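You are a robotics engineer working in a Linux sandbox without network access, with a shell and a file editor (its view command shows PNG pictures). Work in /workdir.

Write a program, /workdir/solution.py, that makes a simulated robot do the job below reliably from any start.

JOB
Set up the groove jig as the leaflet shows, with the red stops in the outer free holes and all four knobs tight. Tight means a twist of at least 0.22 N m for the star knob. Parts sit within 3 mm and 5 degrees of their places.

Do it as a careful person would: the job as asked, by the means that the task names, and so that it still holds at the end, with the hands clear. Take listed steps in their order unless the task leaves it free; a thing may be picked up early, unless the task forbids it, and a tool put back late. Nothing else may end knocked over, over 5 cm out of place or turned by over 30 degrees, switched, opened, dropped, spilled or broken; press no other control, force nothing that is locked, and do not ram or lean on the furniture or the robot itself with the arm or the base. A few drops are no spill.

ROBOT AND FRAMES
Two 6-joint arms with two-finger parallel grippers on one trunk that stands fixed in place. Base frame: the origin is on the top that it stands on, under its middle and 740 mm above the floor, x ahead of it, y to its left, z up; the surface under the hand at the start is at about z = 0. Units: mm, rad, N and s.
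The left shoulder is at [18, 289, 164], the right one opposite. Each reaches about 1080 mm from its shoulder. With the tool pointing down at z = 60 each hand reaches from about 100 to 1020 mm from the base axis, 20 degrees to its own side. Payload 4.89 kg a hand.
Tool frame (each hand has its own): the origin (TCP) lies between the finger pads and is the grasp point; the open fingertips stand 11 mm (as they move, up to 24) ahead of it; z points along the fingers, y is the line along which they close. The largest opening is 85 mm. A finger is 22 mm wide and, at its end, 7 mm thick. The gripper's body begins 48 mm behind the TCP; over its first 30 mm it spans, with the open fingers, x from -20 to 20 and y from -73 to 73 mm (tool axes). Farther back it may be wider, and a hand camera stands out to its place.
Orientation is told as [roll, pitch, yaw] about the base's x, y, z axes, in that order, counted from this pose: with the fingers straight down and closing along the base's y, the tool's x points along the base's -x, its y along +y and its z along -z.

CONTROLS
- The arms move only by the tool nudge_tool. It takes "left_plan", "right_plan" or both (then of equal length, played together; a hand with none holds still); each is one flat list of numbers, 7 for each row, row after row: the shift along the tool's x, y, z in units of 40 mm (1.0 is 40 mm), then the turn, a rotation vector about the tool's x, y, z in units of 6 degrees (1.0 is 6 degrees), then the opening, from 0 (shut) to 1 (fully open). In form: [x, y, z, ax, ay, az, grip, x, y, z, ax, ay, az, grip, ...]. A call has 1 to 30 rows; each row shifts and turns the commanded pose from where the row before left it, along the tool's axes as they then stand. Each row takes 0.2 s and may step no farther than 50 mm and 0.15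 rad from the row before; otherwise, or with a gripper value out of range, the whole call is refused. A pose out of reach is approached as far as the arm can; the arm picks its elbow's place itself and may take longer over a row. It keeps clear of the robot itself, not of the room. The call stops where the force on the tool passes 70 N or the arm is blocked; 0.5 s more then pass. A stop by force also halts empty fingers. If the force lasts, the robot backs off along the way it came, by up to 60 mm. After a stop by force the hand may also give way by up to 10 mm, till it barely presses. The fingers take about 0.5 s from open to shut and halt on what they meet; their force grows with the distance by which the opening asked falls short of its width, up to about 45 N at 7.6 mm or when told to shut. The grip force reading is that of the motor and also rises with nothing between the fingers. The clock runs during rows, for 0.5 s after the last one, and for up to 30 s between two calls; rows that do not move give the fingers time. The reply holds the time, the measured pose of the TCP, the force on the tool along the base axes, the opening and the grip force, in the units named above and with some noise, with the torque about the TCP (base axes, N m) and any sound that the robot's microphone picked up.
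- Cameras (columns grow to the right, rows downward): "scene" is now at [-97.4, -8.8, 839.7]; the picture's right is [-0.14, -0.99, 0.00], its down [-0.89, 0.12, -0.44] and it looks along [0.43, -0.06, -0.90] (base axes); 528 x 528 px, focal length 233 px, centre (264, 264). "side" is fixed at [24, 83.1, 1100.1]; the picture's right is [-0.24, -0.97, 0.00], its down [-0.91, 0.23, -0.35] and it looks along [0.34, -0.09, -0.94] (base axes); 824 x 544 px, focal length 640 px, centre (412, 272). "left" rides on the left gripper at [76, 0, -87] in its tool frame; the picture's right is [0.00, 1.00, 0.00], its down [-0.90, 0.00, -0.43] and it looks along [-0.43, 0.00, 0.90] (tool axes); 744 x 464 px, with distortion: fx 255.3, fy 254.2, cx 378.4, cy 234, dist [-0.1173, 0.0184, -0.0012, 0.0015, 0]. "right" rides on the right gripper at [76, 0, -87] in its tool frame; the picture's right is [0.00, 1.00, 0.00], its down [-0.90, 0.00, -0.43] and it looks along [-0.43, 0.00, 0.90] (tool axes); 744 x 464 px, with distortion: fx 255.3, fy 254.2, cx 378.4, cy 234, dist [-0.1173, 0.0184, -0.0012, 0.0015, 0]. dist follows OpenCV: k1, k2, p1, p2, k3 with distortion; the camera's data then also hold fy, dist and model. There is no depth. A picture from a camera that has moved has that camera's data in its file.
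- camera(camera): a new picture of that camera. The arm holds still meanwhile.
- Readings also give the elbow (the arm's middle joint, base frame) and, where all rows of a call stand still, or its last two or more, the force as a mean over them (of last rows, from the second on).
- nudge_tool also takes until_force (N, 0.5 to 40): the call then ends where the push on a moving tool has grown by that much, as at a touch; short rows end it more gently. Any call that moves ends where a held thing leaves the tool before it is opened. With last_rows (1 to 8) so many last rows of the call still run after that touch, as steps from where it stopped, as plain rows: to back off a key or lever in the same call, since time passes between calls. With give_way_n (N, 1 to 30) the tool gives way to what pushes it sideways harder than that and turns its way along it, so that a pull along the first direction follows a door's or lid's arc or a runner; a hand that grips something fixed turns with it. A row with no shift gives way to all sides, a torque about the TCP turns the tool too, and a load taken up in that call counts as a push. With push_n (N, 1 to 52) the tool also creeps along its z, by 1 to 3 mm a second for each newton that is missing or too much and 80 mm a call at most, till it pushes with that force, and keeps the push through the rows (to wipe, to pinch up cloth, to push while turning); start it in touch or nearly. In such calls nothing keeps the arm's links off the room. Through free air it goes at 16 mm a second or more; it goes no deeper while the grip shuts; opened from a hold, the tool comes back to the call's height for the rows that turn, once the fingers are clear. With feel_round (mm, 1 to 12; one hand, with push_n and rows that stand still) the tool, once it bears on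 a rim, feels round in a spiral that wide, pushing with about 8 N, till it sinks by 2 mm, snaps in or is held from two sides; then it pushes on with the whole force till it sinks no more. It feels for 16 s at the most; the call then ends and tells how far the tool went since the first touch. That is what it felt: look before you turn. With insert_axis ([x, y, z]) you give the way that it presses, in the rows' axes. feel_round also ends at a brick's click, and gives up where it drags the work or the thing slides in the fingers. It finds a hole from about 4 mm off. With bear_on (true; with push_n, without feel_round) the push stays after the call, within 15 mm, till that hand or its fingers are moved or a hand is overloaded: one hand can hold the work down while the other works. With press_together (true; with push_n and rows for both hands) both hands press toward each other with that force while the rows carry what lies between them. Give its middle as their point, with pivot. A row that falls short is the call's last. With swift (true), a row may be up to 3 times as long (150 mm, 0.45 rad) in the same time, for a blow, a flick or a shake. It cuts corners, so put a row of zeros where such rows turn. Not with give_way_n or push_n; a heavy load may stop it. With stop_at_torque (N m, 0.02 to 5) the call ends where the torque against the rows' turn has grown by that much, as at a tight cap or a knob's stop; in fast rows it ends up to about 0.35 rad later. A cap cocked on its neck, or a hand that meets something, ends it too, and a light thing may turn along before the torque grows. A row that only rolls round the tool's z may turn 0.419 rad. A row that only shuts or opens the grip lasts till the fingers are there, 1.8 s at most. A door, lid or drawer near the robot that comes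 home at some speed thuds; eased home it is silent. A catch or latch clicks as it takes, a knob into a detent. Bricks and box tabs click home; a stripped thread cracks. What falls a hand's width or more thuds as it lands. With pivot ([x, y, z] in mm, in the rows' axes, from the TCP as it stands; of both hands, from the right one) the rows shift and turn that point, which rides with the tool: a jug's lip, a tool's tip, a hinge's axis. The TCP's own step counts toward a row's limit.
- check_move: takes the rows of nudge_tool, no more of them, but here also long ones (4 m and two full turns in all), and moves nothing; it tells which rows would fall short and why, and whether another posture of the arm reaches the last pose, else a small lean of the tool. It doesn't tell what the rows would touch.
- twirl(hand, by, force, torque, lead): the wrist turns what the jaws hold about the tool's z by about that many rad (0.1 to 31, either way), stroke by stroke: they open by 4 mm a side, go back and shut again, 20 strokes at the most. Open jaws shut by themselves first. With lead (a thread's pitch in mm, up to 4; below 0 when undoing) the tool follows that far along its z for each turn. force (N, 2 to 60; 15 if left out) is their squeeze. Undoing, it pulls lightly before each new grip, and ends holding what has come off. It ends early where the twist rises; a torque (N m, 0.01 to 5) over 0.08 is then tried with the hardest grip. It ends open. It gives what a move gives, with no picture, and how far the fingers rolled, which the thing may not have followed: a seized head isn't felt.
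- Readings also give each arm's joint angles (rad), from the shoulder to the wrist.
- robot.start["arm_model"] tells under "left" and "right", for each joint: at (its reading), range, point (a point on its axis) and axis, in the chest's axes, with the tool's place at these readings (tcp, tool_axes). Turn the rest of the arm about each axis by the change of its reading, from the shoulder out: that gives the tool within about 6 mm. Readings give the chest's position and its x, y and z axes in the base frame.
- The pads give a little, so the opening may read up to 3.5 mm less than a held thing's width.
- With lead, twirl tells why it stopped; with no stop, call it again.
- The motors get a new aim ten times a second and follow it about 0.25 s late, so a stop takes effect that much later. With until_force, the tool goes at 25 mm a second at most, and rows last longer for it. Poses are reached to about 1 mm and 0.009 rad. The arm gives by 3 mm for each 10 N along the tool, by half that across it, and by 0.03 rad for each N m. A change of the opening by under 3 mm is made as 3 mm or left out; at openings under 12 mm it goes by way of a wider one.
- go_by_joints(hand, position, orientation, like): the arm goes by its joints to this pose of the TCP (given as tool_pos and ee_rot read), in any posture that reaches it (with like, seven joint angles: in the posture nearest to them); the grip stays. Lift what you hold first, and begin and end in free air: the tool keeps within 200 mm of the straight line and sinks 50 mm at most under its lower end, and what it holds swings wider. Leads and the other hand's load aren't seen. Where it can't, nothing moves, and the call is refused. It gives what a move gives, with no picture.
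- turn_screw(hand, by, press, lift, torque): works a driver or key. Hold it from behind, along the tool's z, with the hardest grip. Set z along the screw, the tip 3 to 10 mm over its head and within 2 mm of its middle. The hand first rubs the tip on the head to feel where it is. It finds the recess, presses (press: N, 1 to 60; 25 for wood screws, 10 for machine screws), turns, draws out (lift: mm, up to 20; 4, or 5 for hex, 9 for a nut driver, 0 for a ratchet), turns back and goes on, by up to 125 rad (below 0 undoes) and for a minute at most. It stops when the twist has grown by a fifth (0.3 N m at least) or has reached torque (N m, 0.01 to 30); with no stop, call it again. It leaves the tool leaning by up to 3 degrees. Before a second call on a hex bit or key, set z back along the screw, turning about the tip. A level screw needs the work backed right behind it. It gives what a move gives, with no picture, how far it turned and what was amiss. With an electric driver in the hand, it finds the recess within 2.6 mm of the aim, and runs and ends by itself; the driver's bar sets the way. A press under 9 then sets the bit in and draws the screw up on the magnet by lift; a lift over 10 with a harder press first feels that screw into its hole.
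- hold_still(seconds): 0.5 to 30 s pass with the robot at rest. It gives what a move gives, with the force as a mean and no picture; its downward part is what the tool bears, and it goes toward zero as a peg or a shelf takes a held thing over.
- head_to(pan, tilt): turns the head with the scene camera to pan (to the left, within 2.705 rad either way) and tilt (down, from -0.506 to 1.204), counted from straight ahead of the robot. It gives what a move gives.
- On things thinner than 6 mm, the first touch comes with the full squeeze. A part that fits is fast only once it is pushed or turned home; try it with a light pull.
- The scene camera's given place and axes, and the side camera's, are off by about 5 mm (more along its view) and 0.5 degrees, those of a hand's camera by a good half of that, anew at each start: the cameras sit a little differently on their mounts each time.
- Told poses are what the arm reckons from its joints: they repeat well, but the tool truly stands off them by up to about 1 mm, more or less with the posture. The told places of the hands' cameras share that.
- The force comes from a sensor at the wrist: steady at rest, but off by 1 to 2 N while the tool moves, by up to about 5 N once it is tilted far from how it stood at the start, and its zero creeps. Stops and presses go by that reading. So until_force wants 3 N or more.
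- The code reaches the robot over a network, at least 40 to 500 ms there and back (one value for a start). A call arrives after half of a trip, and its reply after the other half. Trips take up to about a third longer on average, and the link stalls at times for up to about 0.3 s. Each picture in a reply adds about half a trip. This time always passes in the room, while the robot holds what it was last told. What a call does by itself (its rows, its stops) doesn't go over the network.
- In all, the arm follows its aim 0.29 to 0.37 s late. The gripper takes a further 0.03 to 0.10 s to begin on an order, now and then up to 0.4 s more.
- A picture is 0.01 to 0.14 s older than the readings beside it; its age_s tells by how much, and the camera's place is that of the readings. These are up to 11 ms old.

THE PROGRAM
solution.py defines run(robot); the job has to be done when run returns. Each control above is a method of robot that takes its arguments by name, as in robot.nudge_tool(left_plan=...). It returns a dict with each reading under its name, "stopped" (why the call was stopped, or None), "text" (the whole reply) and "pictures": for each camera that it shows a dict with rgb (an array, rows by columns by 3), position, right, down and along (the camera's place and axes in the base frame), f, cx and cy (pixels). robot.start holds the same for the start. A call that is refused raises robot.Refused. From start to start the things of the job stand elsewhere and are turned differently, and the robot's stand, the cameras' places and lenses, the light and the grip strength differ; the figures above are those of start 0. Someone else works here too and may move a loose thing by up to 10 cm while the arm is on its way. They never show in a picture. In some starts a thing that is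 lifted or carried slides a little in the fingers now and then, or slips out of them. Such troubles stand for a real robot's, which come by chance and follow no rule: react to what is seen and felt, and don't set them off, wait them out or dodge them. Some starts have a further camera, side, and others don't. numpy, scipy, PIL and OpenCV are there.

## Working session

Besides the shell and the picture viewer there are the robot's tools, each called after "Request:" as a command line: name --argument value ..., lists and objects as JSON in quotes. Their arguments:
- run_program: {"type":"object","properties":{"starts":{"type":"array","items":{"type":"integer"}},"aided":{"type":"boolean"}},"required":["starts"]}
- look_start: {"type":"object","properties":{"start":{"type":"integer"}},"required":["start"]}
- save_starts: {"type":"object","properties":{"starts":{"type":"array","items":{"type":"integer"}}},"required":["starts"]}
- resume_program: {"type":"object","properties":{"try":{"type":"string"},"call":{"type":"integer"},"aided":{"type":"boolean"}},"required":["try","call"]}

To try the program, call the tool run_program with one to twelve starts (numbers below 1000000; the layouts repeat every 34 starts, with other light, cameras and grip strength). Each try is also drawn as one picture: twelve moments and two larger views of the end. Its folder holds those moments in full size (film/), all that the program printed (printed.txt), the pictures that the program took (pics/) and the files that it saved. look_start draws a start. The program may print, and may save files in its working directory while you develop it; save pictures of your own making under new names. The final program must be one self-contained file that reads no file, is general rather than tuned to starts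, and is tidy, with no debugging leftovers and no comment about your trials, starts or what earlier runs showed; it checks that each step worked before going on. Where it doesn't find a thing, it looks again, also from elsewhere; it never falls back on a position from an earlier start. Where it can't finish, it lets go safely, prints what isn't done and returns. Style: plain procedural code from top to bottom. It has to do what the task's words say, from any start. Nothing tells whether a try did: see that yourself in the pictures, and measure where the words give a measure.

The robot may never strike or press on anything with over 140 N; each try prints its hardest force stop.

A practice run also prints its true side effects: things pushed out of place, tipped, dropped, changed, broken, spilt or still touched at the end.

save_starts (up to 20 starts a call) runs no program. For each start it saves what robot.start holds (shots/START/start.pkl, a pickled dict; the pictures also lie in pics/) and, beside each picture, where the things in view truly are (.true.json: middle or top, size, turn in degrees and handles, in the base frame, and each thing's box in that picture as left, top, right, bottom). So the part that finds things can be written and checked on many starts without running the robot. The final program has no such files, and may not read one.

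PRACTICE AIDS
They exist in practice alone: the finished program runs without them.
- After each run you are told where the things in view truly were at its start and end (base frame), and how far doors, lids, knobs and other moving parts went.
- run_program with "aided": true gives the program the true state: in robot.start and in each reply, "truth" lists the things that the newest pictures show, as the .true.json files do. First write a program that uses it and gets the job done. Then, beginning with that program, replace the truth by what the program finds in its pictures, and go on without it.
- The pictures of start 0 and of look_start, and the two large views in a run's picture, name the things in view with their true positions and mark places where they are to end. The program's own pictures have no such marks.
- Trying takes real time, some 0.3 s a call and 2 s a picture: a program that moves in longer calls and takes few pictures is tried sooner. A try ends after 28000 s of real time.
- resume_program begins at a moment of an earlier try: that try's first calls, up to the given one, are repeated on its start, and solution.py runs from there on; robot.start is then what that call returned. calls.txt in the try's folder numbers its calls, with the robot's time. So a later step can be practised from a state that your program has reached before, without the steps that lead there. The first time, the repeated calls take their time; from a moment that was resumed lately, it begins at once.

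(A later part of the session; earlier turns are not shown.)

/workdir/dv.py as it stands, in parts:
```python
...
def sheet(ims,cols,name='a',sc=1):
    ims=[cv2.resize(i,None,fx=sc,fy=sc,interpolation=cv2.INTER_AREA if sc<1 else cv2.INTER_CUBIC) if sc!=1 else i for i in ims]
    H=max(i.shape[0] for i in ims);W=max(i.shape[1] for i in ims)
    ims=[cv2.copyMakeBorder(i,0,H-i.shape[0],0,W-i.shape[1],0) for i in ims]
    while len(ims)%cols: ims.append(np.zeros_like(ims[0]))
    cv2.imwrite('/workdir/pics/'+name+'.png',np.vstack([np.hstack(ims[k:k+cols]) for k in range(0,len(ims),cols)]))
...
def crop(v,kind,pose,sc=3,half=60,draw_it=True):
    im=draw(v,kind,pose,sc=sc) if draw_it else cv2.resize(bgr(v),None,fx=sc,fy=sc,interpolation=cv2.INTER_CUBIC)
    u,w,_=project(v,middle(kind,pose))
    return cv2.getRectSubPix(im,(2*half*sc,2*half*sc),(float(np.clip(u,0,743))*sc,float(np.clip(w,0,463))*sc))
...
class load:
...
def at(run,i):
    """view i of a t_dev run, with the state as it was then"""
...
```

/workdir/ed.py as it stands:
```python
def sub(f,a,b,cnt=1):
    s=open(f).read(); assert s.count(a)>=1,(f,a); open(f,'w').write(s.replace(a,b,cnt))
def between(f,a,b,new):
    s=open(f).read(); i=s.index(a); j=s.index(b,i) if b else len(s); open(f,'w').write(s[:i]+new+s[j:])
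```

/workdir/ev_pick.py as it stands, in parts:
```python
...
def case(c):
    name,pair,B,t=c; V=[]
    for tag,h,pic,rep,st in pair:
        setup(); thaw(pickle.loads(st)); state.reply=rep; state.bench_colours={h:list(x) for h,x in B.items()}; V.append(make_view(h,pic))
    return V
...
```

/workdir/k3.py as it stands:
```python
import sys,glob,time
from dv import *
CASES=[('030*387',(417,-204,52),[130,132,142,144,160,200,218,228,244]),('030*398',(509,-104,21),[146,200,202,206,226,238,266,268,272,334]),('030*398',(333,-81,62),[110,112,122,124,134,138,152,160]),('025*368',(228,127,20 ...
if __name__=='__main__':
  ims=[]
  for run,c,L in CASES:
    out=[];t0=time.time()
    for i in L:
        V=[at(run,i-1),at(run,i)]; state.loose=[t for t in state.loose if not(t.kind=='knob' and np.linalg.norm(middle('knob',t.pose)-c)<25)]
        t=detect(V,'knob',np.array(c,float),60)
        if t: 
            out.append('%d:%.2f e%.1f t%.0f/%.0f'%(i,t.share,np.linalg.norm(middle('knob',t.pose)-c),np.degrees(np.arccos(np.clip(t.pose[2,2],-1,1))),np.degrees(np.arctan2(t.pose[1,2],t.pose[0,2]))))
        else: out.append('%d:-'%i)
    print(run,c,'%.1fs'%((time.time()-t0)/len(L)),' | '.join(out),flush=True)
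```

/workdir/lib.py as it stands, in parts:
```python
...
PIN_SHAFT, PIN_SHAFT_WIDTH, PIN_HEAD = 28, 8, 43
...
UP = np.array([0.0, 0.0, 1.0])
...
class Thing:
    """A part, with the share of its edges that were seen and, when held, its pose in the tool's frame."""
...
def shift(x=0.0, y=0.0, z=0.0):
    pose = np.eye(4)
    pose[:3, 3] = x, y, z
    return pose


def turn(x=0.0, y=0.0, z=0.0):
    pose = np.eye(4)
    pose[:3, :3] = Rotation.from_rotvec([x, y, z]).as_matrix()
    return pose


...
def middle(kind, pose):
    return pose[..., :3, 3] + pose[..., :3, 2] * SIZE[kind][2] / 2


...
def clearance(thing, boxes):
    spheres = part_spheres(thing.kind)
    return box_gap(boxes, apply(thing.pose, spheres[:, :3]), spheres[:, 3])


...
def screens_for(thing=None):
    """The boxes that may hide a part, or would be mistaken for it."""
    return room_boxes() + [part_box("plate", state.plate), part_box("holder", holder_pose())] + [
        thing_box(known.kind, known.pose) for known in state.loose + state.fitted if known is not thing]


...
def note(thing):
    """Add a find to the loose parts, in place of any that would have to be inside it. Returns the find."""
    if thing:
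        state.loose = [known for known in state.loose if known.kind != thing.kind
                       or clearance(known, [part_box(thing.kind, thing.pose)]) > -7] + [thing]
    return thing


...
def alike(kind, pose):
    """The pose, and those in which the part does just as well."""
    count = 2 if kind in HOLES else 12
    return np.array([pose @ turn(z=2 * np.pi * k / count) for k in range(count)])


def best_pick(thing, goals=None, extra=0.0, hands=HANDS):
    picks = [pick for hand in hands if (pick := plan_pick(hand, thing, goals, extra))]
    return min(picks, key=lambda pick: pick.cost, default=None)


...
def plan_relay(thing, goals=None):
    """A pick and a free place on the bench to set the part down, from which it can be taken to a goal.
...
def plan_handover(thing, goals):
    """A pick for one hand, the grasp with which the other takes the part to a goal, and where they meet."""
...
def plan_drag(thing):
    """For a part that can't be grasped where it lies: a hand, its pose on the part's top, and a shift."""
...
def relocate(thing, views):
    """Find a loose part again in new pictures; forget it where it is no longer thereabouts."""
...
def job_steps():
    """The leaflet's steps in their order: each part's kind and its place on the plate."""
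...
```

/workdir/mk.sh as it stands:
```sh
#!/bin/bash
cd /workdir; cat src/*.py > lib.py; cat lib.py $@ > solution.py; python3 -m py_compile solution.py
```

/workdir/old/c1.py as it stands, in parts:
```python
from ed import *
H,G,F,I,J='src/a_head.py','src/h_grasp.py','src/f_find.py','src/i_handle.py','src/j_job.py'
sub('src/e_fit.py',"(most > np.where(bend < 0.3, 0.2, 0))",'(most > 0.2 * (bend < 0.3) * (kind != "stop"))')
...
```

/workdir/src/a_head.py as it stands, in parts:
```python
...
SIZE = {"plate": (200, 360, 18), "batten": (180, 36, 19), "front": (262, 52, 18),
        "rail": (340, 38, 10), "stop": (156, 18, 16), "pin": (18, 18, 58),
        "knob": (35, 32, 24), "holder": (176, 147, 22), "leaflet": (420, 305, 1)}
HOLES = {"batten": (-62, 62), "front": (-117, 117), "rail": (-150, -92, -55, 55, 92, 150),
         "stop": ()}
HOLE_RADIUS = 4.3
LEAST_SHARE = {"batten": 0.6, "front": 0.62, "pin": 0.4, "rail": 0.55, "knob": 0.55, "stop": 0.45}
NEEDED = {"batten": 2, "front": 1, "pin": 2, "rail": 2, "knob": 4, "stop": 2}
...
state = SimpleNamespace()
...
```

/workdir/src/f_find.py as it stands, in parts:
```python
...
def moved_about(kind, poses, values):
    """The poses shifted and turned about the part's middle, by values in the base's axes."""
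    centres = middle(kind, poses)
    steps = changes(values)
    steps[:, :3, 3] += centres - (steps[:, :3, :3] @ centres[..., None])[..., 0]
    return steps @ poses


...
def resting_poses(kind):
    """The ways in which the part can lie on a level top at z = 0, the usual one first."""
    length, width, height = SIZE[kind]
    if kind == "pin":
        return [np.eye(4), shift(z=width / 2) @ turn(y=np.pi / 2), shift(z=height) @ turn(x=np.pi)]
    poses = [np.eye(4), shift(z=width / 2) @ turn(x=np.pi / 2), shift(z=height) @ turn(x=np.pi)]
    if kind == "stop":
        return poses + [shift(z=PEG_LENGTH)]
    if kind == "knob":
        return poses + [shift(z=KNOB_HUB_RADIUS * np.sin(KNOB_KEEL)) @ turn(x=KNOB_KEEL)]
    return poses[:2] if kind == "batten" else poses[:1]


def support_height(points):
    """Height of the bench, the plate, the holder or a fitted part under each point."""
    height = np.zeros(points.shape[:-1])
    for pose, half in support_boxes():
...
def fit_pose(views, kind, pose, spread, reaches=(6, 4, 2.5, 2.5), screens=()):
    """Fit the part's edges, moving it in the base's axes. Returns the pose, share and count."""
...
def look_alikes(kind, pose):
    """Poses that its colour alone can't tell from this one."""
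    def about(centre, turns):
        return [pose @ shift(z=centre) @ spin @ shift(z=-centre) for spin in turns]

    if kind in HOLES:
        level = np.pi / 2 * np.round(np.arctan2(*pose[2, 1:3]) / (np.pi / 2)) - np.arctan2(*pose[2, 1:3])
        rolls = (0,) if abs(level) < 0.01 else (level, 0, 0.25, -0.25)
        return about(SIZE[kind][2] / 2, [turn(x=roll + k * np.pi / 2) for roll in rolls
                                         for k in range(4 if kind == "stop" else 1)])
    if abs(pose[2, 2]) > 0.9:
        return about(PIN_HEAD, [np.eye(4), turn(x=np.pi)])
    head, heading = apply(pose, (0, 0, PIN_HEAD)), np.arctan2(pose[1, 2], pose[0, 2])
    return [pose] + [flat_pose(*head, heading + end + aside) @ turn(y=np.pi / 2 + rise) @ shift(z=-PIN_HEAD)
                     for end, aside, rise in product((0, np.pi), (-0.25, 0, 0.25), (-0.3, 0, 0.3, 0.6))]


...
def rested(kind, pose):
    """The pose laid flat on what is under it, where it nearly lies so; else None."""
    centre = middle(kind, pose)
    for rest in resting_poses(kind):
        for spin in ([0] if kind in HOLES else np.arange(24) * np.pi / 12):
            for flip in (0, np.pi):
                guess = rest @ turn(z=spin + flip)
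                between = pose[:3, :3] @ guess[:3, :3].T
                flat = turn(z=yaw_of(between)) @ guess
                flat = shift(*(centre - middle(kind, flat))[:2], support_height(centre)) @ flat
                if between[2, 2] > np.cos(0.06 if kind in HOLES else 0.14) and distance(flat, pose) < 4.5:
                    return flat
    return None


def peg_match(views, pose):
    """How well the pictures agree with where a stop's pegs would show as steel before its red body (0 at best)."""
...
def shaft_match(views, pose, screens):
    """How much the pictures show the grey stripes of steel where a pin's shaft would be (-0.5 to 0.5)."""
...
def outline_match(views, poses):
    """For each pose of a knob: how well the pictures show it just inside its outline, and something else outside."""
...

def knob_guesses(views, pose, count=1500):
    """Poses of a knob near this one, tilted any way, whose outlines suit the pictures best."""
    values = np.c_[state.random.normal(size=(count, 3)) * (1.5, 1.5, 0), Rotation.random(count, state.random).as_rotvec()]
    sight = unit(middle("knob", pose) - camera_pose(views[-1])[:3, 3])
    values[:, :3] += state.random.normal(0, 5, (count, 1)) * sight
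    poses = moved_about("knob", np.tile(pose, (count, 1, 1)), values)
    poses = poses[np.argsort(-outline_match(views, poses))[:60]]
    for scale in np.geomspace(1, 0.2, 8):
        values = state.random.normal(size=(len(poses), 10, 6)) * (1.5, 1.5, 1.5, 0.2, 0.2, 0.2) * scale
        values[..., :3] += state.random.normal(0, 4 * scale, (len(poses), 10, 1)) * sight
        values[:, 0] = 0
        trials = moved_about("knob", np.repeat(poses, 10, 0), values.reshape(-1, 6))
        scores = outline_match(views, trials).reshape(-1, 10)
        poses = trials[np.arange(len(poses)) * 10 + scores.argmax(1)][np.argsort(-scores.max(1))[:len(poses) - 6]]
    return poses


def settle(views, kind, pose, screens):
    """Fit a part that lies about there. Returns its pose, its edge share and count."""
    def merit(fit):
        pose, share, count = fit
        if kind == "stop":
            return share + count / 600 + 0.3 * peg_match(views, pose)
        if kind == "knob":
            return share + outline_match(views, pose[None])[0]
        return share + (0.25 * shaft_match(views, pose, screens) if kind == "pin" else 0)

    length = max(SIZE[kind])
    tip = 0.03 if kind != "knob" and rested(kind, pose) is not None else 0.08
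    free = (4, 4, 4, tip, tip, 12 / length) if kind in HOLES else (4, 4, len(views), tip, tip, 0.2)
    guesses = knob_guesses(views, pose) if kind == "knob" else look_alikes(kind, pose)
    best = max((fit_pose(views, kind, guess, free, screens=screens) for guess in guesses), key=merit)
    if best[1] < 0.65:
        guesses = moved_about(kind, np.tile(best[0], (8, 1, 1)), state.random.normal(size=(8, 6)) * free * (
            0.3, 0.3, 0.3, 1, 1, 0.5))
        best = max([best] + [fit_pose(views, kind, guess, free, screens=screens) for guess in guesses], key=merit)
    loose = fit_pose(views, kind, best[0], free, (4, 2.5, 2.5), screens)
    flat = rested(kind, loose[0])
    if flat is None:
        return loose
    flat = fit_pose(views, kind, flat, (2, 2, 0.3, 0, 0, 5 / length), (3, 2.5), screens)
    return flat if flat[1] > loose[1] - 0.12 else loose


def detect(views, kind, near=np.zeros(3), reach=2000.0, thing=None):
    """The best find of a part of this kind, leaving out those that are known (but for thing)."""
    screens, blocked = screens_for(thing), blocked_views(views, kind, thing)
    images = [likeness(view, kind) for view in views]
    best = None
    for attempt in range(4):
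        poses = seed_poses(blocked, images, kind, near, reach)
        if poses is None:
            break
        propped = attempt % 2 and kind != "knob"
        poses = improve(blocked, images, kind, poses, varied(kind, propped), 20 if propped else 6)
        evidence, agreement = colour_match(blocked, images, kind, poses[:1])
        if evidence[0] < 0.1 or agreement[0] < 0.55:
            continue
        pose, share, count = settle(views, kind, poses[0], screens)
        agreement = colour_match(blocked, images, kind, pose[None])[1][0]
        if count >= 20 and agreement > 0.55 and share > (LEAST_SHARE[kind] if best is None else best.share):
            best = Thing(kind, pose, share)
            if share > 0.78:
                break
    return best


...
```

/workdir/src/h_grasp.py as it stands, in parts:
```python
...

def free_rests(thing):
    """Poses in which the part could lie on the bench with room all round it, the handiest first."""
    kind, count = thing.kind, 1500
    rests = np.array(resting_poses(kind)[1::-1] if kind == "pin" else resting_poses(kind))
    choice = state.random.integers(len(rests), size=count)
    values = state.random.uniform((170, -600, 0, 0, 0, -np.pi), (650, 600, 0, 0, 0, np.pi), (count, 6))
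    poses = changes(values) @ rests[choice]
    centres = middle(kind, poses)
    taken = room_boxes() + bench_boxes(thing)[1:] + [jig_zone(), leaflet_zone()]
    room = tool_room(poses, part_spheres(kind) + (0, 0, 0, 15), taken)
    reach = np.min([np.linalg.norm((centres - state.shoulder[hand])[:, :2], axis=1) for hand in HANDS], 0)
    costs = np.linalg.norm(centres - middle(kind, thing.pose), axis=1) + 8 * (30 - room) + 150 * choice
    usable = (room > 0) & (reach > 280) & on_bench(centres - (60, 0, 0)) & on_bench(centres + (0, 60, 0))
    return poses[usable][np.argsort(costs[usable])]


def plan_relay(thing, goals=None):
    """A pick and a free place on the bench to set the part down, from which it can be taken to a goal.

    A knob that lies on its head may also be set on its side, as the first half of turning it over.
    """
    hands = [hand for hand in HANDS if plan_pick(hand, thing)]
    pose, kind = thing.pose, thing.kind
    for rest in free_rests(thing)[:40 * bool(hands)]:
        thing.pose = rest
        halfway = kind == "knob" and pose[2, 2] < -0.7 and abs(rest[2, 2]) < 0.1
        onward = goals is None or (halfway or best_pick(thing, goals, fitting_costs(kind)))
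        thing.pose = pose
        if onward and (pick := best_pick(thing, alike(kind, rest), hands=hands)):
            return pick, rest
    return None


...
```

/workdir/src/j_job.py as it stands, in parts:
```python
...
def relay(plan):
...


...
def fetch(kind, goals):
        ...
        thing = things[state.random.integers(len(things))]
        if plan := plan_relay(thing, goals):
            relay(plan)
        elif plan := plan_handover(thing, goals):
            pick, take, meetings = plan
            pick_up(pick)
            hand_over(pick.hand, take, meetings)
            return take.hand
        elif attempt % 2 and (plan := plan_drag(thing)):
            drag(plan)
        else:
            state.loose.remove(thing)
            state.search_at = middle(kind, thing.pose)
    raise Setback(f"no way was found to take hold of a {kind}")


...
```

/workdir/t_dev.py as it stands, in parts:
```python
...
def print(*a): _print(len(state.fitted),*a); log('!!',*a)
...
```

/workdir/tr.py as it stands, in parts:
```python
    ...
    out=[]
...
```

```bash
cd /workdir && cat > /tmp/p.py <<'E'
from ed import *
f='src/f_find.py'
between(f,'def settle(views','def detect(','''def settle(views, kind, pose, screens):
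    """Fit a part that lies about there. Returns its pose, the share of it that agrees, and its edge count."""
    def fit(guess, spread, reaches=(6, 4, 2.5, 2.5)):
        pose, share, count = fit_pose(views, kind, guess, spread, reaches, screens)
        return pose, (share + outline_match(views, pose[None])[0]) / 2 if kind == "knob" else share, count

    def merit(found):
        pose, share, count = found
        if kind == "stop":
            return share + count / 600 + 0.3 * peg_match(views, pose)
        return share + (0.25 * shaft_match(views, pose, screens) if kind == "pin" else 0)

    length = max(SIZE[kind])
    tip = 0.03 if kind != "knob" and rested(kind, pose) is not None else 0.08
    free = (4, 4, 4, tip, tip, 12 / length) if kind in HOLES else (4, 4, len(views), tip, tip, 0.2)
    guesses = knob_guesses(views, pose) if kind == "knob" else look_alikes(kind, pose)
    best = max((fit(guess, free) for guess in guesses), key=merit)
    if best[1] < 0.65:
        values = state.random.normal(size=(8, 6)) * free * (0.3, 0.3, 0.3, 1, 1, 0.5)
        guesses = moved_about(kind, np.tile(best[0], (8, 1, 1)), values)
        best = max([best] + [fit(guess, free) for guess in guesses], key=merit)
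    loose = fit(best[0], free, (4, 2.5, 2.5))
    flat = rested(kind, loose[0])
    if flat is None:
        return loose
    flat = fit(flat, (2, 2, 0.3, 0, 0, 5 / length), (3, 2.5))
    return flat if flat[1] > loose[1] - 0.12 else loose


''')
sub(f,'''[:len(poses) - 6]]
    return poses
''','''[:len(poses) - 6]]
    return [*poses, *(pose @ turn(z=k * np.pi / 12) for k in range(4))]
''')
sub(f,'np.cos(0.06 if kind in HOLES else 0.14)','np.cos({"knob": 0.2, "pin": 0.14}.get(kind, 0.06))')
sub('src/a_head.py','"knob": 0.55, "stop"','"knob": 0.5, "stop"')
E
python3 /tmp/p.py && ./mk.sh t_dev.py && (python3 k3.py > /tmp/a.txt & timeout 570 python3 ev_pick.py knob all; wait; cat /tmp/a.txt)
```

```text
023_274:86 [393.0, -487.0, 12.0] 0 -> [-1.  3.  2.] 14 0.92 True
023_299:79 [284.0, -524.0, 12.0] 0 -> [-91.  14.   0.] 0 0.86 False
025_343:85 [162.0, -284.0, 12.0] 0 -> [-1.  3.  5.] 24 0.76 True
025_343:100 [284.0, -76.0, 63.0] 0 -> [ 0. -0.  2.] 10 0.72 True
025_343:134 [284.0, -76.0, 62.0] 0 -> [ 1.  2. -0.] 14 0.79 True
025_343:140 [284.0, -76.0, 62.0] 0 -> [ 1.  2. -0.] 12 0.86 True
025_363:57 [180.0, -309.0, 12.0] 0 -> [-2.  2.  2.] 13 0.9 True
025_371:74 [109.0, -299.0, 12.0] 0 -> [ 3. -0.  7.] 20 0.79 True
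025_371:83 [208.0, -384.0, 12.0] 0 -> [2. 2. 2.] 15 0.91 True
029_381:98 [188.0, -332.0, 12.0] 0 -> [-0.  1.  3.] 12 0.91 True
029_384:84 [334.0, 174.0, 65.0] 0 -> [ 1. -1. -1.] 11 0.87 True
030_385:118 [196.0, -338.0, 12.0] 0 -> [1. 2. 3.] 14 0.91 True
030_388:92 [331.0, 104.0, 59.0] 0 -> [1. 1. 1.] 14 0.71 True
030_390:65 [423.0, -25.0, 59.0] 0 -> [ 2.  1. -1.] 12 0.65 True
030_392:76 [301.0, -404.0, 12.0] 0 -> [-38.  54.  -0.] 0 0.92 False
030_392:94 [213.0, -403.0, 12.0] 0 -> [-0.  2.  1.] 12 0.92 True
030_392:124 [190.0, -338.0, 12.0] 0 -> [ 0.  2. -1.] 12 0.9 True
030_394:83 [345.0, 110.0, 59.0] 0 -> [ 1. -3. -0.] 23 0.71 True
030_398:133 [333.0, -81.0, 62.0] 66 -> [-1. -1. -0.] 66 0.9 False
030_400:87 [461.0, -40.0, 59.0] 0 -> [ 1.  0. -0.] 12 0.75 True
knob bad 20 of 298 349s
030*387 (417, -204, 52) 3.4s 130:0.71 e0.7 t26/-18 | 132:- | 142:0.57 e1.0 t30/-9 | 144:0.64 e6.1 t29/-23 | 160:0.74 e2.3 t26/-38 | 200:0.51 e4.4 t160/37 | 218:0.67 e1.0 t30/-15 | 228:0.67 e2.0 t31/-25 | 244:0.66 e1.0 t28/-13
030*398 (509, -104, 21) 3.7s 146:0.61 e0.8 t129/4 | 200:0.63 e7.0 t151/21 | 202:0.73 e1.2 t129/2 | 206:0.70 e0.5 t129/-2 | 226:0.67 e0.9 t130/-2 | 238:- | 266:0.60 e5.0 t154/34 | 268:0.69 e2.5 t132/-1 | 272:0.61 e4.3 t164/57 | 334:0.63 e1.3 t144/5
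030*398 (333, -81, 62) 2.8s 110:0.54 e0.6 t66/91 | 112:0.72 e0.6 t66/93 | 122:0.91 e1.6 t66/90 | 124:0.59 e6.6 t72/90 | 134:- | 138:0.71 e0.6 t66/93 | 152:0.70 e0.6 t66/92 | 160:0.88 e0.8 t66/91
025*368 (228, 127, 20) 1.3s 101:0.89 e1.3 t144/-3 | 103:0.92 e1.1 t146/-1 | 114:0.80 e1.6 t143/-5 | 118:0.85 e0.7 t146/0 | 126:0.89 e0.4 t147/-2 | 152:0.82 e1.5 t147/-0 | 160:0.88 e0.7 t144/1
030*387 (553, -521, 16) 1.0s 138:0.81 e0.3 t90/-42 | 140:0.79 e0.2 t90/-42
030*385 (371, 3, 48) 2.9s 100:0.82 e1.1 t0/152 | 102:0.70 e5.6 t20/148 | 104:0.76 e1.0 t0/-74
030*400 (339, -99, 62) 3.0s 96:0.66 e1.0 t66/-70 | 98:0.73 e0.8 t66/-68 | 100:0.78 e0.5 t66/-67
030*399 (460, -175, 15) 2.8s 103:0.77 e0.4 t66/-66 | 105:0.75 e0.2 t66/-66 | 107:0.79 e0.4 t66/-66
030*388 (425, 7, 48) 1.5s 77:0.79 e1.9 t3/-31 | 79:0.81 e1.4 t1/94 | 81:0.87 e1.8 t4/-61
```

```bash
cd /workdir && cat > /tmp/p.py <<'E'
from ed import *
f='src/f_find.py'
sub(f,'''    if abs(pose[2, 2]) > 0.9:
        return about(PIN_HEAD''','''    if kind == "knob":
        centre = middle(kind, pose)
        poses = [turn(z=yaw) @ rest for rest in resting_poses(kind)
                 for yaw in (np.arange(4) * np.pi / 12 if abs(rest[2, 2]) > 0.9 else np.arange(14) * np.pi / 7)]
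        return [shift(*(centre - middle(kind, guess))[:2], max(centre[2] - 14, support_height(centre))) @ guess
                for guess in poses]
    if abs(pose[2, 2]) > 0.9:
        return about(PIN_HEAD''')
sub(f,'''    return [*poses, *(pose @ turn(z=k * np.pi / 12) for k in range(4))]
''','''    return poses
''')
sub(f,'def knob_guesses','def tilted_knobs')
sub(f,'''    guesses = knob_guesses(views, pose) if kind == "knob" else look_alikes(kind, pose)
    best = max((fit(guess, free) for guess in guesses), key=merit)
''','''    best = max((fit(guess, free) for guess in look_alikes(kind, pose)), key=merit)
    if kind == "knob" and best[1] < 0.8:
        tilted = max((fit(guess, free) for guess in [pose, *tilted_knobs(views, pose)]), key=merit)
        best = tilted if tilted[1] > best[1] + 0.07 else best
''')
E
python3 /tmp/p.py && ./mk.sh t_dev.py && (python3 k3.py > /tmp/a.txt & timeout 575 python3 ev_pick.py knob all; wait; cat /tmp/a.txt)
```

```text
023_299:79 [284.0, -524.0, 12.0] 0 -> [-91.  14.   0.] 0 0.86 False
025_343:85 [162.0, -284.0, 12.0] 0 -> [-1.  3.  5.] 24 0.76 True
025_371:74 [109.0, -299.0, 12.0] 0 -> [ 3. -0.  7.] 20 0.79 True
030_388:92 [331.0, 104.0, 59.0] 0 -> [ 2. -1. -0.] 16 0.73 True
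030_390:65 [423.0, -25.0, 59.0] 0 -> [3. 2. 2.] 21 0.64 True
030_392:76 [301.0, -404.0, 12.0] 0 -> [-38.  54.  -0.] 0 0.92 False
030_394:83 [345.0, 110.0, 59.0] 0 -> [ 2. -3. -1.] 23 0.72 True
030_398:133 [333.0, -81.0, 62.0] 66 -> [-1. -1. -0.] 66 0.9 False
knob bad 8 of 298 431s
030*387 (417, -204, 52) 5.6s 130:0.71 e0.7 t26/-18 | 132:- | 142:0.57 e1.0 t30/-9 | 144:0.64 e6.1 t29/-23 | 160:0.74 e2.3 t26/-38 | 200:- | 218:0.67 e1.0 t30/-15 | 228:0.67 e2.0 t31/-25 | 244:0.66 e1.0 t28/-13
030*398 (509, -104, 21) 6.2s 146:0.61 e0.8 t129/4 | 200:0.63 e7.0 t151/21 | 202:0.73 e1.2 t129/2 | 206:0.70 e0.5 t129/-2 | 226:0.67 e0.9 t130/-2 | 238:- | 266:0.60 e5.0 t154/34 | 268:0.69 e2.5 t132/-1 | 272:0.61 e4.3 t164/57 | 334:0.63 e1.3 t144/5
030*398 (333, -81, 62) 4.6s 110:0.53 e0.5 t66/91 | 112:0.71 e0.5 t66/93 | 122:0.92 e1.7 t66/90 | 124:0.55 e0.4 t66/92 | 134:- | 138:0.73 e0.6 t66/93 | 152:0.73 e0.6 t66/92 | 160:0.90 e0.7 t66/92
025*368 (228, 127, 20) 2.0s 101:0.89 e1.3 t144/-3 | 103:0.92 e1.1 t146/-1 | 114:0.80 e1.6 t143/-5 | 118:0.85 e0.7 t146/0 | 126:0.89 e0.4 t147/-2 | 152:0.82 e1.5 t147/-0 | 160:0.88 e0.7 t144/1
030*387 (553, -521, 16) 1.3s 138:0.81 e0.3 t90/-42 | 140:0.80 e0.1 t90/-42
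030*385 (371, 3, 48) 4.1s 100:0.82 e1.0 t0/143 | 102:0.82 e1.1 t0/-20 | 104:0.76 e1.0 t0/-74
030*400 (339, -99, 62) 5.8s 96:0.68 e1.1 t66/-69 | 98:0.73 e0.9 t66/-68 | 100:0.78 e0.6 t66/-67
030*399 (460, -175, 15) 4.3s 103:0.77 e0.5 t66/-66 | 105:0.75 e0.2 t66/-66 | 107:0.78 e0.4 t66/-66
030*388 (425, 7, 48) 3.2s 77:0.75 e1.0 t2/43 | 79:0.81 e1.3 t2/32 | 81:0.87 e1.8 t4/-61
```

```bash
cd /workdir && cat > k7.py <<'E'
from ev_pick import *
S={c[0]:c for c in pickle.load(open('sets/knob.pkl','rb'))}; ims=[]
for n in sys.argv[1:]:
    c=S[n]; V=case(c); t=c[3]
    th=min((x for x in state.loose if x.kind=='knob'),key=lambda x:np.linalg.norm(middle('knob',x.pose)-t['centre'])); sc=screens_for(th)
    p,sh,k=max((fit_pose(V,'knob',shift(*t['centre'])@shift(z=-12)@turn(z=k*np.pi/12),(2,2,.5,0,0,.2),screens=sc) for k in range(4)),key=lambda f:f[1])
    q,s2,k2=settle(V,'knob',th.pose,sc)
    print(n,round(sh,2),k,outline_match(V,p[None]).round(2),'|',round(s2,2),k2,outline_match(V,q[None]).round(2),th.pose[2].round(2))
    for v in V: ims.append((255*(crop(v,'knob',p,4,40,1)/255.)**.7).astype(np.uint8))
sheet(ims,4)
E
python3 k7.py 025_343:85 025_371:74 030_388:92 030_394:83 && echo ok
```

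```text
025_343:85 0.75 47 [0.59] | 0.76 44 [0.81] [-0.   -0.    1.    0.04]
025_371:74 0.74 45 [0.49] | 0.79 41 [0.79] [-0.    0.    1.   -0.03]
030_388:92 0.67 66 [0.68] | 0.67 67 [0.67] [ 0.   -0.    1.   47.03]
030_394:83 0.71 73 [0.63] | 0.68 74 [0.63] [ 0.    0.    1.   47.02]
ok
```

View /workdir/pics/a.png

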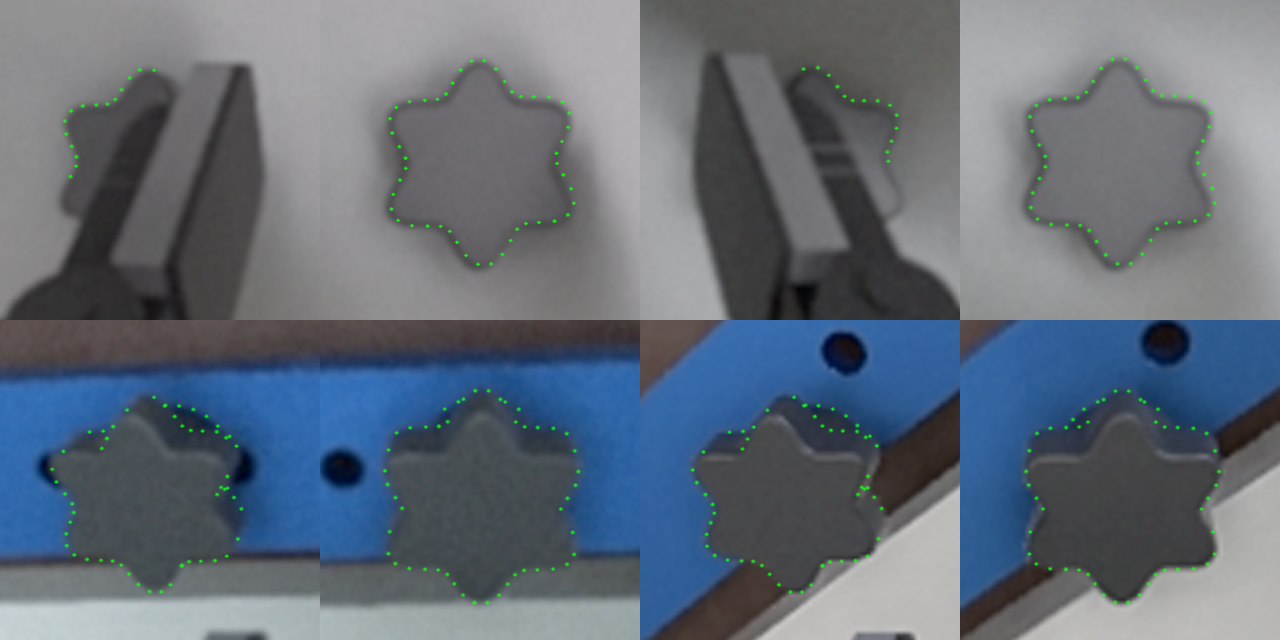

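```bash
cd /workdir && cat > /tmp/p.py <<'E'
from ed import *
f='src/f_find.py'
sub(f,'''    if kind == "knob" and best[1] < 0.8:
        tilted = max((fit(guess, free) for guess in [pose, *tilted_knobs(views, pose)]), key=merit)
        best = tilted if tilted[1] > best[1] + 0.07 else best
''','''    if kind == "knob" and best[1] < 0.75 and clearance(Thing(kind, pose), screens) < 12:
        leaning = max((fit(guess, free) for guess in tilted_knobs(views, pose)), key=merit)
        best = leaning if leaning[1] > best[1] + 0.11 else best
''')
sub(f,'''        return [shift(*(centre - middle(kind, guess))[:2], max(centre[2] - 14, support_height(centre))) @ guess
                for guess in poses]''','''        level = max(centre[2] - 14, support_height(centre))
        return [pose] + [shift(*(centre - middle(kind, guess))[:2], level) @ guess for guess in poses]''')
E
python3 /tmp/p.py && ./mk.sh t_dev.py && (python3 k3.py > /tmp/a.txt & timeout 575 python3 ev_pick.py knob all; wait; head -4 /tmp/a.txt)
```

```text
023_299:79 [284.0, -524.0, 12.0] 0 -> [-91.  14.   0.] 0 0.86 False
025_343:134 [284.0, -76.0, 62.0] 0 -> [2. 0. 1.] 15 0.75 True
030_388:92 [331.0, 104.0, 59.0] 0 -> [ 2. -1. -0.] 16 0.73 True
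030_390:65 [423.0, -25.0, 59.0] 0 -> [3. 2. 2.] 21 0.64 True
030_392:76 [301.0, -404.0, 12.0] 0 -> [-38.  54.  -0.] 0 0.92 False
030_394:83 [345.0, 110.0, 59.0] 0 -> [ 2. -3. -1.] 23 0.72 True
030_398:133 [333.0, -81.0, 62.0] 66 -> [-1. -1. -0.] 66 0.9 False
knob bad 7 of 298 399s
030*387 (417, -204, 52) 5.3s 130:0.71 e0.7 t26/-18 | 132:- | 142:0.56 e2.9 t31/-12 | 144:0.64 e6.1 t29/-23 | 160:0.74 e2.3 t26/-38 | 200:- | 218:0.67 e1.0 t30/-15 | 228:0.67 e2.0 t31/-25 | 244:0.66 e1.0 t28/-13
030*398 (509, -104, 21) 5.9s 146:0.61 e0.8 t129/4 | 200:0.63 e7.0 t151/21 | 202:0.73 e1.2 t129/2 | 206:0.70 e0.5 t129/-2 | 226:0.67 e0.9 t130/-2 | 238:- | 266:0.58 e3.4 t34/-33 | 268:0.69 e2.5 t132/-1 | 272:0.61 e4.3 t164/57 | 334:0.63 e1.3 t144/5
030*398 (333, -81, 62) 4.4s 110:0.53 e0.5 t66/91 | 112:0.72 e0.6 t66/93 | 122:0.92 e1.7 t66/90 | 124:0.55 e0.4 t66/92 | 134:- | 138:0.73 e0.6 t66/93 | 152:0.73 e0.6 t66/92 | 160:0.90 e0.7 t66/92
025*368 (228, 127, 20) 2.3s 101:0.88 e2.7 t145/-2 | 103:0.92 e1.1 t146/-1 | 114:0.80 e1.6 t143/-5 | 118:0.85 e0.7 t146/0 | 126:0.89 e0.4 t147/-2 | 152:0.82 e1.5 t147/-0 | 160:0.88 e0.7 t144/1
```

```bash
cd /workdir && cat > k8.py <<'E'
from ev_pick import *
S={c[0]:c for c in pickle.load(open('sets/knob.pkl','rb'))}
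_s=lib.settle
def s2(views,kind,pose,screens):
    r=_s(views,kind,pose,screens); o=outline_match(views,r[0][None])[0]
    print('   from',middle(kind,pose).round(),pose[2,2].round(2),'->',middle(kind,r[0]).round(),r[0][2,2].round(2),'share %.2f outline %.2f edge %.2f'%(r[1],o,2*r[1]-o)); return r
lib.settle=s2
for n in sys.argv[1:]:
    c=S[n]; V=case(c); t=c[3]; print(n)
    th=min((x for x in state.loose if x.kind=='knob'),key=lambda x:np.linalg.norm(middle('knob',x.pose)-t['centre'])); relocate(th,V)
E
python3 k8.py 030_388:92 030_394:83 030_390:65 025_343:134 030_398:133
```

```text
030_388:92
   from [330. 105.  59.] 1.0 -> [331. 105.  59.] 1.0 share 0.67 outline 0.67 edge 0.67
   from [334. 105.  63.] 0.0 -> [332. 105.  60.] 0.96 share 0.67 outline 0.83 edge 0.50
   from [334. 104.  63.] 0.0 -> [331. 105.  59.] 1.0 share 0.66 outline 0.68 edge 0.64
   from [334. 103.  63.] 0.0 -> [332. 105.  62.] 0.93 share 0.65 outline 0.82 edge 0.47
   from [333. 104.  63.] 0.0 -> [333. 103.  59.] 0.96 share 0.73 outline 0.88 edge 0.58
030_394:83
   from [346. 110.  59.] 1.0 -> [345. 110.  59.] 1.0 share 0.68 outline 0.63 edge 0.73
   from [348. 107.  63.] 0.0 -> [348. 108.  59.] 0.92 share 0.68 outline 0.80 edge 0.55
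   from [348. 108.  63.] 0.0 -> [346. 111.  69.] -0.94 share 0.64 outline 0.83 edge 0.45
   from [348. 107.  63.] 0.0 -> [347. 107.  58.] 0.92 share 0.72 outline 0.80 edge 0.63
   from [348. 108.  63.] 0.0 -> [347. 109.  67.] -0.95 share 0.61 outline 0.79 edge 0.43
030_390:65
   from [423. -25.  59.] 1.0 -> [423. -25.  59.] 1.0 share 0.61 outline 0.57 edge 0.64
   from [429. -23.  62.] 0.4 -> [426. -23.  61.] 0.93 share 0.64 outline 0.83 edge 0.46
   from [429. -20.  62.] 0.4 -> [421. -25.  73.] -0.95 share 0.62 outline 0.77 edge 0.46
   from [430. -20.  62.] 0.4 -> [421. -25.  72.] -0.95 share 0.62 outline 0.75 edge 0.49
   from [430. -19.  62.] 0.4 -> [427. -25.  62.] 0.8 share 0.57 outline 0.72 edge 0.42
025_343:134
   from [282. -76.  66.] 1.0 -> [285. -75.  59.] 1.0 share 0.68 outline 0.74 edge 0.61
   from [290. -74.  63.] 0.0 -> [286. -76.  62.] 0.97 share 0.74 outline 0.80 edge 0.68
   from [287. -74.  63.] 0.0 -> [285. -75.  59.] 1.0 share 0.68 outline 0.75 edge 0.61
   from [290. -75.  63.] 0.0 -> [285. -75.  59.] 1.0 share 0.68 outline 0.75 edge 0.61
   from [290. -74.  63.] 0.0 -> [286. -76.  63.] 0.96 share 0.75 outline 0.82 edge 0.68
030_398:133
   from [332. -82.  62.] 0.4 -> [332. -82.  62.] 0.4 share 0.45 outline 0.37 edge 0.53
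   from [330. -82.  63.] 0.0 -> [332. -82.  62.] 0.4 share 0.46 outline 0.38 edge 0.54
   from [331. -82.  63.] 0.0 -> [332. -82.  62.] 0.4 share 0.44 outline 0.37 edge 0.51
   from [330. -81.  63.] 0.0 -> [332. -82.  62.] 0.4 share 0.45 outline 0.37 edge 0.52
   from [330. -81.  63.] 0.0 -> [332. -82.  62.] 0.4 share 0.45 outline 0.37 edge 0.52
```

```bash
cd /workdir && cat > /tmp/p.py <<'E'
from ed import *
f='src/f_find.py'
sub(f,'''        return pose, (share + outline_match(views, pose[None])[0]) / 2 if kind == "knob" else share, count
''','''        if kind == "knob":
            share = 0.8 * share + 0.2 * outline_match(views, pose[None])[0]
        return pose, share, count
''')
sub(f,'best[1] + 0.11','best[1] + 0.08')
sub('src/a_head.py','"knob": 0.5, "stop"','"knob": 0.52, "stop"')
E
python3 /tmp/p.py && ./mk.sh t_dev.py && (python3 k3.py > /tmp/a.txt & timeout 575 python3 ev_pick.py knob all; wait; cat /tmp/a.txt)
```

```text
023_299:79 [284.0, -524.0, 12.0] 0 -> [-91.  14.   0.] 0 0.86 False
030_392:76 [301.0, -404.0, 12.0] 0 -> [-38.  54.  -0.] 0 0.92 False
030_398:133 [333.0, -81.0, 62.0] 66 -> [-1. -1. -0.] 66 0.9 False
knob bad 3 of 298 376s
030*387 (417, -204, 52) 5.7s 130:0.72 e0.9 t29/-20 | 132:- | 142:0.60 e1.0 t30/-9 | 144:0.68 e6.1 t29/-23 | 160:0.71 e0.9 t29/-23 | 200:- | 218:0.70 e1.3 t30/-15 | 228:0.67 e1.3 t31/-23 | 244:0.64 e1.0 t28/-13
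030*398 (509, -104, 21) 6.5s 146:0.65 e1.0 t134/5 | 200:0.60 e7.0 t151/21 | 202:0.72 e1.4 t128/2 | 206:0.68 e0.2 t127/-2 | 226:0.67 e1.3 t129/-3 | 238:- | 266:- | 268:0.59 e2.4 t139/0 | 272:0.57 e2.7 t130/-1 | 334:0.62 e1.3 t144/5
030*398 (333, -81, 62) 4.7s 110:0.58 e0.6 t66/91 | 112:0.68 e0.5 t66/93 | 122:0.92 e1.7 t66/90 | 124:0.61 e0.4 t66/92 | 134:- | 138:0.70 e0.6 t66/93 | 152:0.70 e0.6 t66/92 | 160:0.88 e0.7 t66/92
025*368 (228, 127, 20) 2.0s 101:0.90 e1.3 t144/-3 | 103:0.93 e1.1 t146/-1 | 114:0.83 e1.6 t143/-5 | 118:0.86 e0.7 t146/0 | 126:0.88 e0.4 t147/-2 | 152:0.84 e1.5 t147/-0 | 160:0.87 e0.7 t144/1
030*387 (553, -521, 16) 1.1s 138:0.79 e0.3 t90/-42 | 140:0.78 e0.1 t90/-42
030*385 (371, 3, 48) 4.8s 100:0.83 e1.0 t0/143 | 102:0.84 e1.1 t0/-140 | 104:0.78 e1.0 t0/-74
030*400 (339, -99, 62) 3.8s 96:0.73 e1.1 t66/-69 | 98:0.71 e0.9 t66/-68 | 100:0.79 e0.6 t66/-67
030*399 (460, -175, 15) 1.6s 103:0.81 e0.5 t66/-66 | 105:0.78 e0.2 t66/-66 | 107:0.78 e0.4 t66/-66
030*388 (425, 7, 48) 2.7s 77:0.73 e1.0 t2/42 | 79:0.80 e1.3 t2/32 | 81:0.85 e1.8 t4/-61
```

```bash
cd /workdir && cat sim.py; cat > k9.py <<'E'
import sys,time
from dv import *
lib.can_reach=lambda h,t: False
for run,c,i in [('030*387',(417,-204,52),130),('030*398',(509,-104,21),202),('025*368',(228,127,20),103),('030*387',(553,-521,16),140),('030*398',(333,-81,62),122)]:
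    V=[at(run,i-1),at(run,i)]; state.loose=[t for t in state.loose if not(t.kind=='knob' and np.linalg.norm(middle('knob',t.pose)-c)<25)]; state.failed=[]
    t=note(detect(V,'knob',np.array(c,float),60)); kind,place=job_steps()[len(state.fitted)]; goals=alike(kind,state.plate@place); t0=time.time()
    p=best_pick(t); r=plan_relay(t,goals); r0=plan_relay(t); h=plan_handover(t,goals); d=plan_drag(t)
    print(run,c,t.pose[2,2].round(2),'pick',p and (p.hand,round(p.cost,2)),'relay',r and (round(r[0].cost,2),r[1][2,2].round(1)),'anyrelay',r0 and (round(r0[0].cost,2),r0[1][2,2].round(1)),'hand',bool(h),'drag',d and d.way[:2,3].round(),'%.0fs'%(time.time()-t0),flush=True)
E
python3 k9.py
```

```text
from dv import *
import time,sys
def layout(n):
    setup(); state.plate=shift(*PL[str(n)]); T=tr.things(n)
    lf=[t for t in T if t['name']=='leaflet'][0]; state.leaflet=flat_pose(*lf['centre'][:2],0,np.radians(lf['yaw']+90))
    for k,c,t in truth(n):
        y=np.radians(t['yaw']+90*(k in('batten','stop')))
        P=flat_pose(c[0],c[1],round(c[2]-SIZE[k][2]/2) if k!='batten' else 0,y)
        if k=='stop':
            P=flat_pose(c[0],c[1],c[2]-4,y)
            if n==4 and c[2]<20: P=flat_pose(c[0],c[1],16,y)@turn(x=np.pi)
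            if c[2]<10: P=flat_pose(c[0],c[1],9,y)@turn(x=np.pi/2)@shift(z=-3.5)
        if k=='pin' and c[2]!=29: P=flat_pose(*c,y+np.pi/2)@turn(y=np.pi/2)@shift(z=-29)
        state.loose.append(Thing(k,P))
    if n==28: state.loose.append(Thing('pin',shift(68,-317)))
    if n==7: state.loose.append(Thing('pin',shift(313,-506)))
lib.can_reach=lambda h,t: arm_spheres(h,t[None])[2][0]>-5
def desc(p):
    a=np.degrees(tilt(p.thing.pose@p.grasp)); return '%s%s%.1f%s'%(p.thing.kind[0],p.hand[0].upper(),p.cost,'/%d'%round(a) if a>3 else '')
if __name__=='__main__':
  for n in (map(int,sys.argv[1:]) if sys.argv[1:] else range(34)):
    layout(n); out=[]; t0=time.time()
    for t in state.loose:
        if box_gap([jig_zone()],middle(t.kind,t.pose)[None],0)<0:
            r=plan_relay(t); out.append('clear:'+(desc(r[0]) if r else 'NO')); t.pose=r[1]
    for k,P in job_steps():
        goals=alike(k,state.plate@P); ts=[t for t in state.loose if t.kind==k]
        for a in range(2):
            best=[p for t in ts if (p:=best_pick(t,goals,fitting_costs(k)))]
            if best or not ts: break
            t=ts[0]; t1=time.time(); r=plan_relay(t,goals)
            if not r: out.append('%s:NO%s'%(k,middle(k,t.pose).round())); state.loose.remove(t); break
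            out.append('relay(%s>%d,%d;%ds)'%(desc(r[0]),*r[1][:2,3],time.time()-t1)); t.pose=r[1]
        if best:
            p=min(best,key=lambda p:p.cost); state.loose.remove(p.thing)
            if '/' in desc(p) or p.cost>.7: out.append(desc(p))
        state.fitted.append(Thing(k,state.plate@P))
    print(n,' '.join(out),round(time.time()-t0),flush=True)
030*387 (417, -204, 52) 0.88 pick ('right', np.float64(0.4)) relay (np.float64(0.76), np.float64(1.0)) anyrelay (np.float64(0.73), np.float64(1.0)) hand False drag [ -8. -29.] 15s
030*398 (509, -104, 21) -0.62 pick ('right', np.float64(1.38)) relay None anyrelay (np.float64(3.99), np.float64(0.0)) hand False drag [ 4. 30.] 66s
025*368 (228, 127, 20) -0.83 pick ('left', np.float64(0.69)) relay (np.float64(2.26), np.float64(0.0)) anyrelay (np.float64(2.34), np.float64(0.0)) hand True drag [-30.  -4.] 35s
030*387 (553, -521, 16) 0.0 pick ('right', np.float64(0.8)) relay None anyrelay (np.float64(0.99), np.float64(0.0)) hand False drag [30.  0.] 36s
030*398 (333, -81, 62) 0.4 pick ('right', np.float64(0.82)) relay (np.float64(2.35), np.float64(1.0)) anyrelay (np.float64(2.35), np.float64(1.0)) hand False drag [-11.  28.] 19s
```

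```bash
cd /workdir && cat > /tmp/p.py <<'E'
from ed import *
f='src/j_job.py'
sub(f,'''        elif attempt % 2 and (plan := plan_drag(thing)):''','''        elif attempt % 2 and (plan := plan_relay(thing)):
            relay(plan)
        elif attempt % 2 and (plan := plan_drag(thing)):''')
f='src/h_grasp.py'
between(f,'def free_rests','    choice = ','''def free_rests(thing):
    """Poses in which the part could be set on the bench with room all round it, the handiest first."""
    kind, count = thing.kind, 1500
    rests = np.array(resting_poses(kind)[1::-1] if kind == "pin" else resting_poses(kind))
    if kind == "knob":
        rests = np.array([*rests, shift(*18 * UP - middle(kind, thing.pose)) @ thing.pose])
''')
sub(f,'''    for rest in free_rests(thing)[:40 * bool(hands)]:''','''    for rest in free_rests(thing)[:(120 if goals is None else 40) * bool(hands)]:''')
E
python3 /tmp/p.py && ./mk.sh t_dev.py && python3 k9.py; ls runs/030*398/cp*; sed -n '1260,1266p' runs/030*398/calls.txt | cut -c1-150
```

```text
030*387 (417, -204, 52) 0.88 pick ('right', np.float64(0.4)) relay (np.float64(0.76), np.float64(1.0)) anyrelay (np.float64(0.73), np.float64(1.0)) hand False drag [ -8. -29.] 16s
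030*398 (509, -104, 21) -0.62 pick ('right', np.float64(1.38)) relay None anyrelay (np.float64(3.57), np.float64(0.0)) hand False drag [ 4. 30.] 59s
025*368 (228, 127, 20) -0.83 pick ('left', np.float64(0.69)) relay (np.float64(2.26), np.float64(0.0)) anyrelay (np.float64(3.01), np.float64(0.0)) hand True drag [-30.  -4.] 34s
030*387 (553, -521, 16) 0.0 pick ('right', np.float64(0.8)) relay None anyrelay (np.float64(0.99), np.float64(0.0)) hand False drag [30.  0.] 43s
030*398 (333, -81, 62) 0.4 pick ('right', np.float64(0.82)) relay (np.float64(2.35), np.float64(1.0)) anyrelay (np.float64(2.35), np.float64(1.0)) hand False drag [-11.  28.] 23s
runs/030_start398/cp_053.pkl
runs/030_start398/cp_082.pkl
runs/030_start398/cp_112.pkl
runs/030_start398/cp_1264.pkl
runs/030_start398/cp_142.pkl
runs/030_start398/cp_1531.pkl
runs/030_start398/cp_206.pkl
runs/030_start398/cp_293.pkl
runs/030_start398/cp_324.pkl
runs/030_start398/cp_355.pkl
runs/030_start398/cp_451.pkl
runs/030_start398/cp_816.pkl
1260 2950.7 s check_move
1261 2952.4 s nudge_tool
1262 2952.8 s camera
1263 2954.8 s nudge_tool
1264 2955.2 s camera
1265 2956.1 s check_move
1266 2957.6 s nudge_tool
```

```bash
cd /workdir && cat > /tmp/p.py <<'E'
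from ed import *
f='src/h_grasp.py'
between(f,'def free_rests','    choice = ','''def free_rests(thing, keep_tilt=False):
    """Poses in which the part could be set on the bench with room all round it, the handiest first."""
    kind, count = thing.kind, 1500
    rests = np.array(resting_poses(kind)[1::-1] if kind == "pin" else resting_poses(kind))
    if keep_tilt:
        rests = shift(*SIZE[kind][1] / 2 * UP - middle(kind, thing.pose)) @ thing.pose[None]
''')
sub(f,'''    for rest in free_rests(thing)[:(120 if goals is None else 40) * bool(hands)]:''','''    for rest in free_rests(thing, keep_tilt=kind == "knob" and goals is None)[:40 * bool(hands)]:''')
E
python3 /tmp/p.py && ./mk.sh t_dev.py && python3 k9.py; echo /workdir/runs/030_start398/cp_1264.pkl > resume.txt
```

```text
030*387 (417, -204, 52) 0.88 pick ('right', np.float64(0.4)) relay (np.float64(0.76), np.float64(1.0)) anyrelay (np.float64(0.59), np.float64(0.9)) hand False drag [ -8. -29.] 16s
030*398 (509, -104, 21) -0.62 pick ('right', np.float64(1.38)) relay None anyrelay (np.float64(1.48), np.float64(-0.6)) hand False drag [ 4. 30.] 65s
025*368 (228, 127, 20) -0.83 pick ('left', np.float64(0.69)) relay (np.float64(2.26), np.float64(0.0)) anyrelay (np.float64(0.75), np.float64(-0.8)) hand True drag [-30.  -4.] 38s
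030*387 (553, -521, 16) 0.0 pick ('right', np.float64(0.8)) relay None anyrelay (np.float64(1.06), np.float64(0.0)) hand False drag [30.  0.] 44s
030*398 (333, -81, 62) 0.4 pick ('right', np.float64(0.82)) relay (np.float64(2.35), np.float64(1.0)) anyrelay (np.float64(0.9), np.float64(0.4)) hand False drag [-11.  28.] 22s
```

Request:
resume_program --try "030_start398" --call 1264 --aided true

```text
start 398: the program ran to its end; ended at 3903 s after 316 calls; force stops 0; side effects: none; picture: runs/031_start398/film.png
truly, at the start (base frame, mm): drawer front middle [418.0, 425.0, 9.0], turned -2.0 degrees; jig batten middle [174.0, -110.0, 10.0], turned 22.0 degrees; guide rail middle [434.0, 517.0, 5.0], turned 6.0 degrees; end stop middle [546.0, -236.0, 26.0], turned -90.0 degrees; index pin middle [640.0, -357.0, 29.0], turned -5.0 degrees; jig batten middle [259.0, -364.0, 10.0], turned 64.0 degrees; guide rail middle [375.0, 312.0, 5.0], turned -11.0 degrees; end stop middle [546.0, -286.0, 26.0], turned -90.0 degrees; index pin middle [417.0, -309.0, 29.0], turned -167.0 degrees; star knob middle [500.0, -402.0, 12.0], turned 18.0 degrees; star knob middle [508.0, -498.0, 12.0], turned -25.0 degrees; star knob middle [324.0, -490.0, 12.0], turned -83.0 degrees; star knob middle [405.0, -435.0, 12.0], turned -168.0 degrees; leaflet middle [611.0, 18.0, 133.0], turned -91.0 degrees
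truly, at the end (base frame, mm): drawer front middle [396.0, 24.0, 27.0], turned -90.0 degrees; jig batten middle [396.0, 174.0, 27.0], turned -90.0 degrees; guide rail middle [333.0, 24.0, 42.0], turned -90.0 degrees; end stop middle [396.0, -68.0, 50.0], turned -90.0 degrees; index pin middle [396.0, -93.0, 37.0], turned 39.0 degrees; jig batten middle [397.0, -125.0, 27.0], turned 90.0 degrees; guide rail middle [458.0, 25.0, 42.0], turned -90.0 degrees; end stop middle [396.0, 116.0, 50.0], turned -90.0 degrees; index pin middle [396.0, 141.0, 37.0], turned -165.0 degrees; star knob middle [334.0, -126.0, 59.0], turned 125.0 degrees; star knob middle [458.0, -126.0, 59.0], turned 96.0 degrees; star knob middle [334.0, 174.0, 59.0], turned 37.0 degrees; star knob middle [458.0, 174.0, 59.0], turned -117.0 degrees
10 Trying again: the knob does not lie as it was thought to.
10 Trying again: the knob does not lie as it was thought to.
13 The jig is set up, with all four knobs tight.
```

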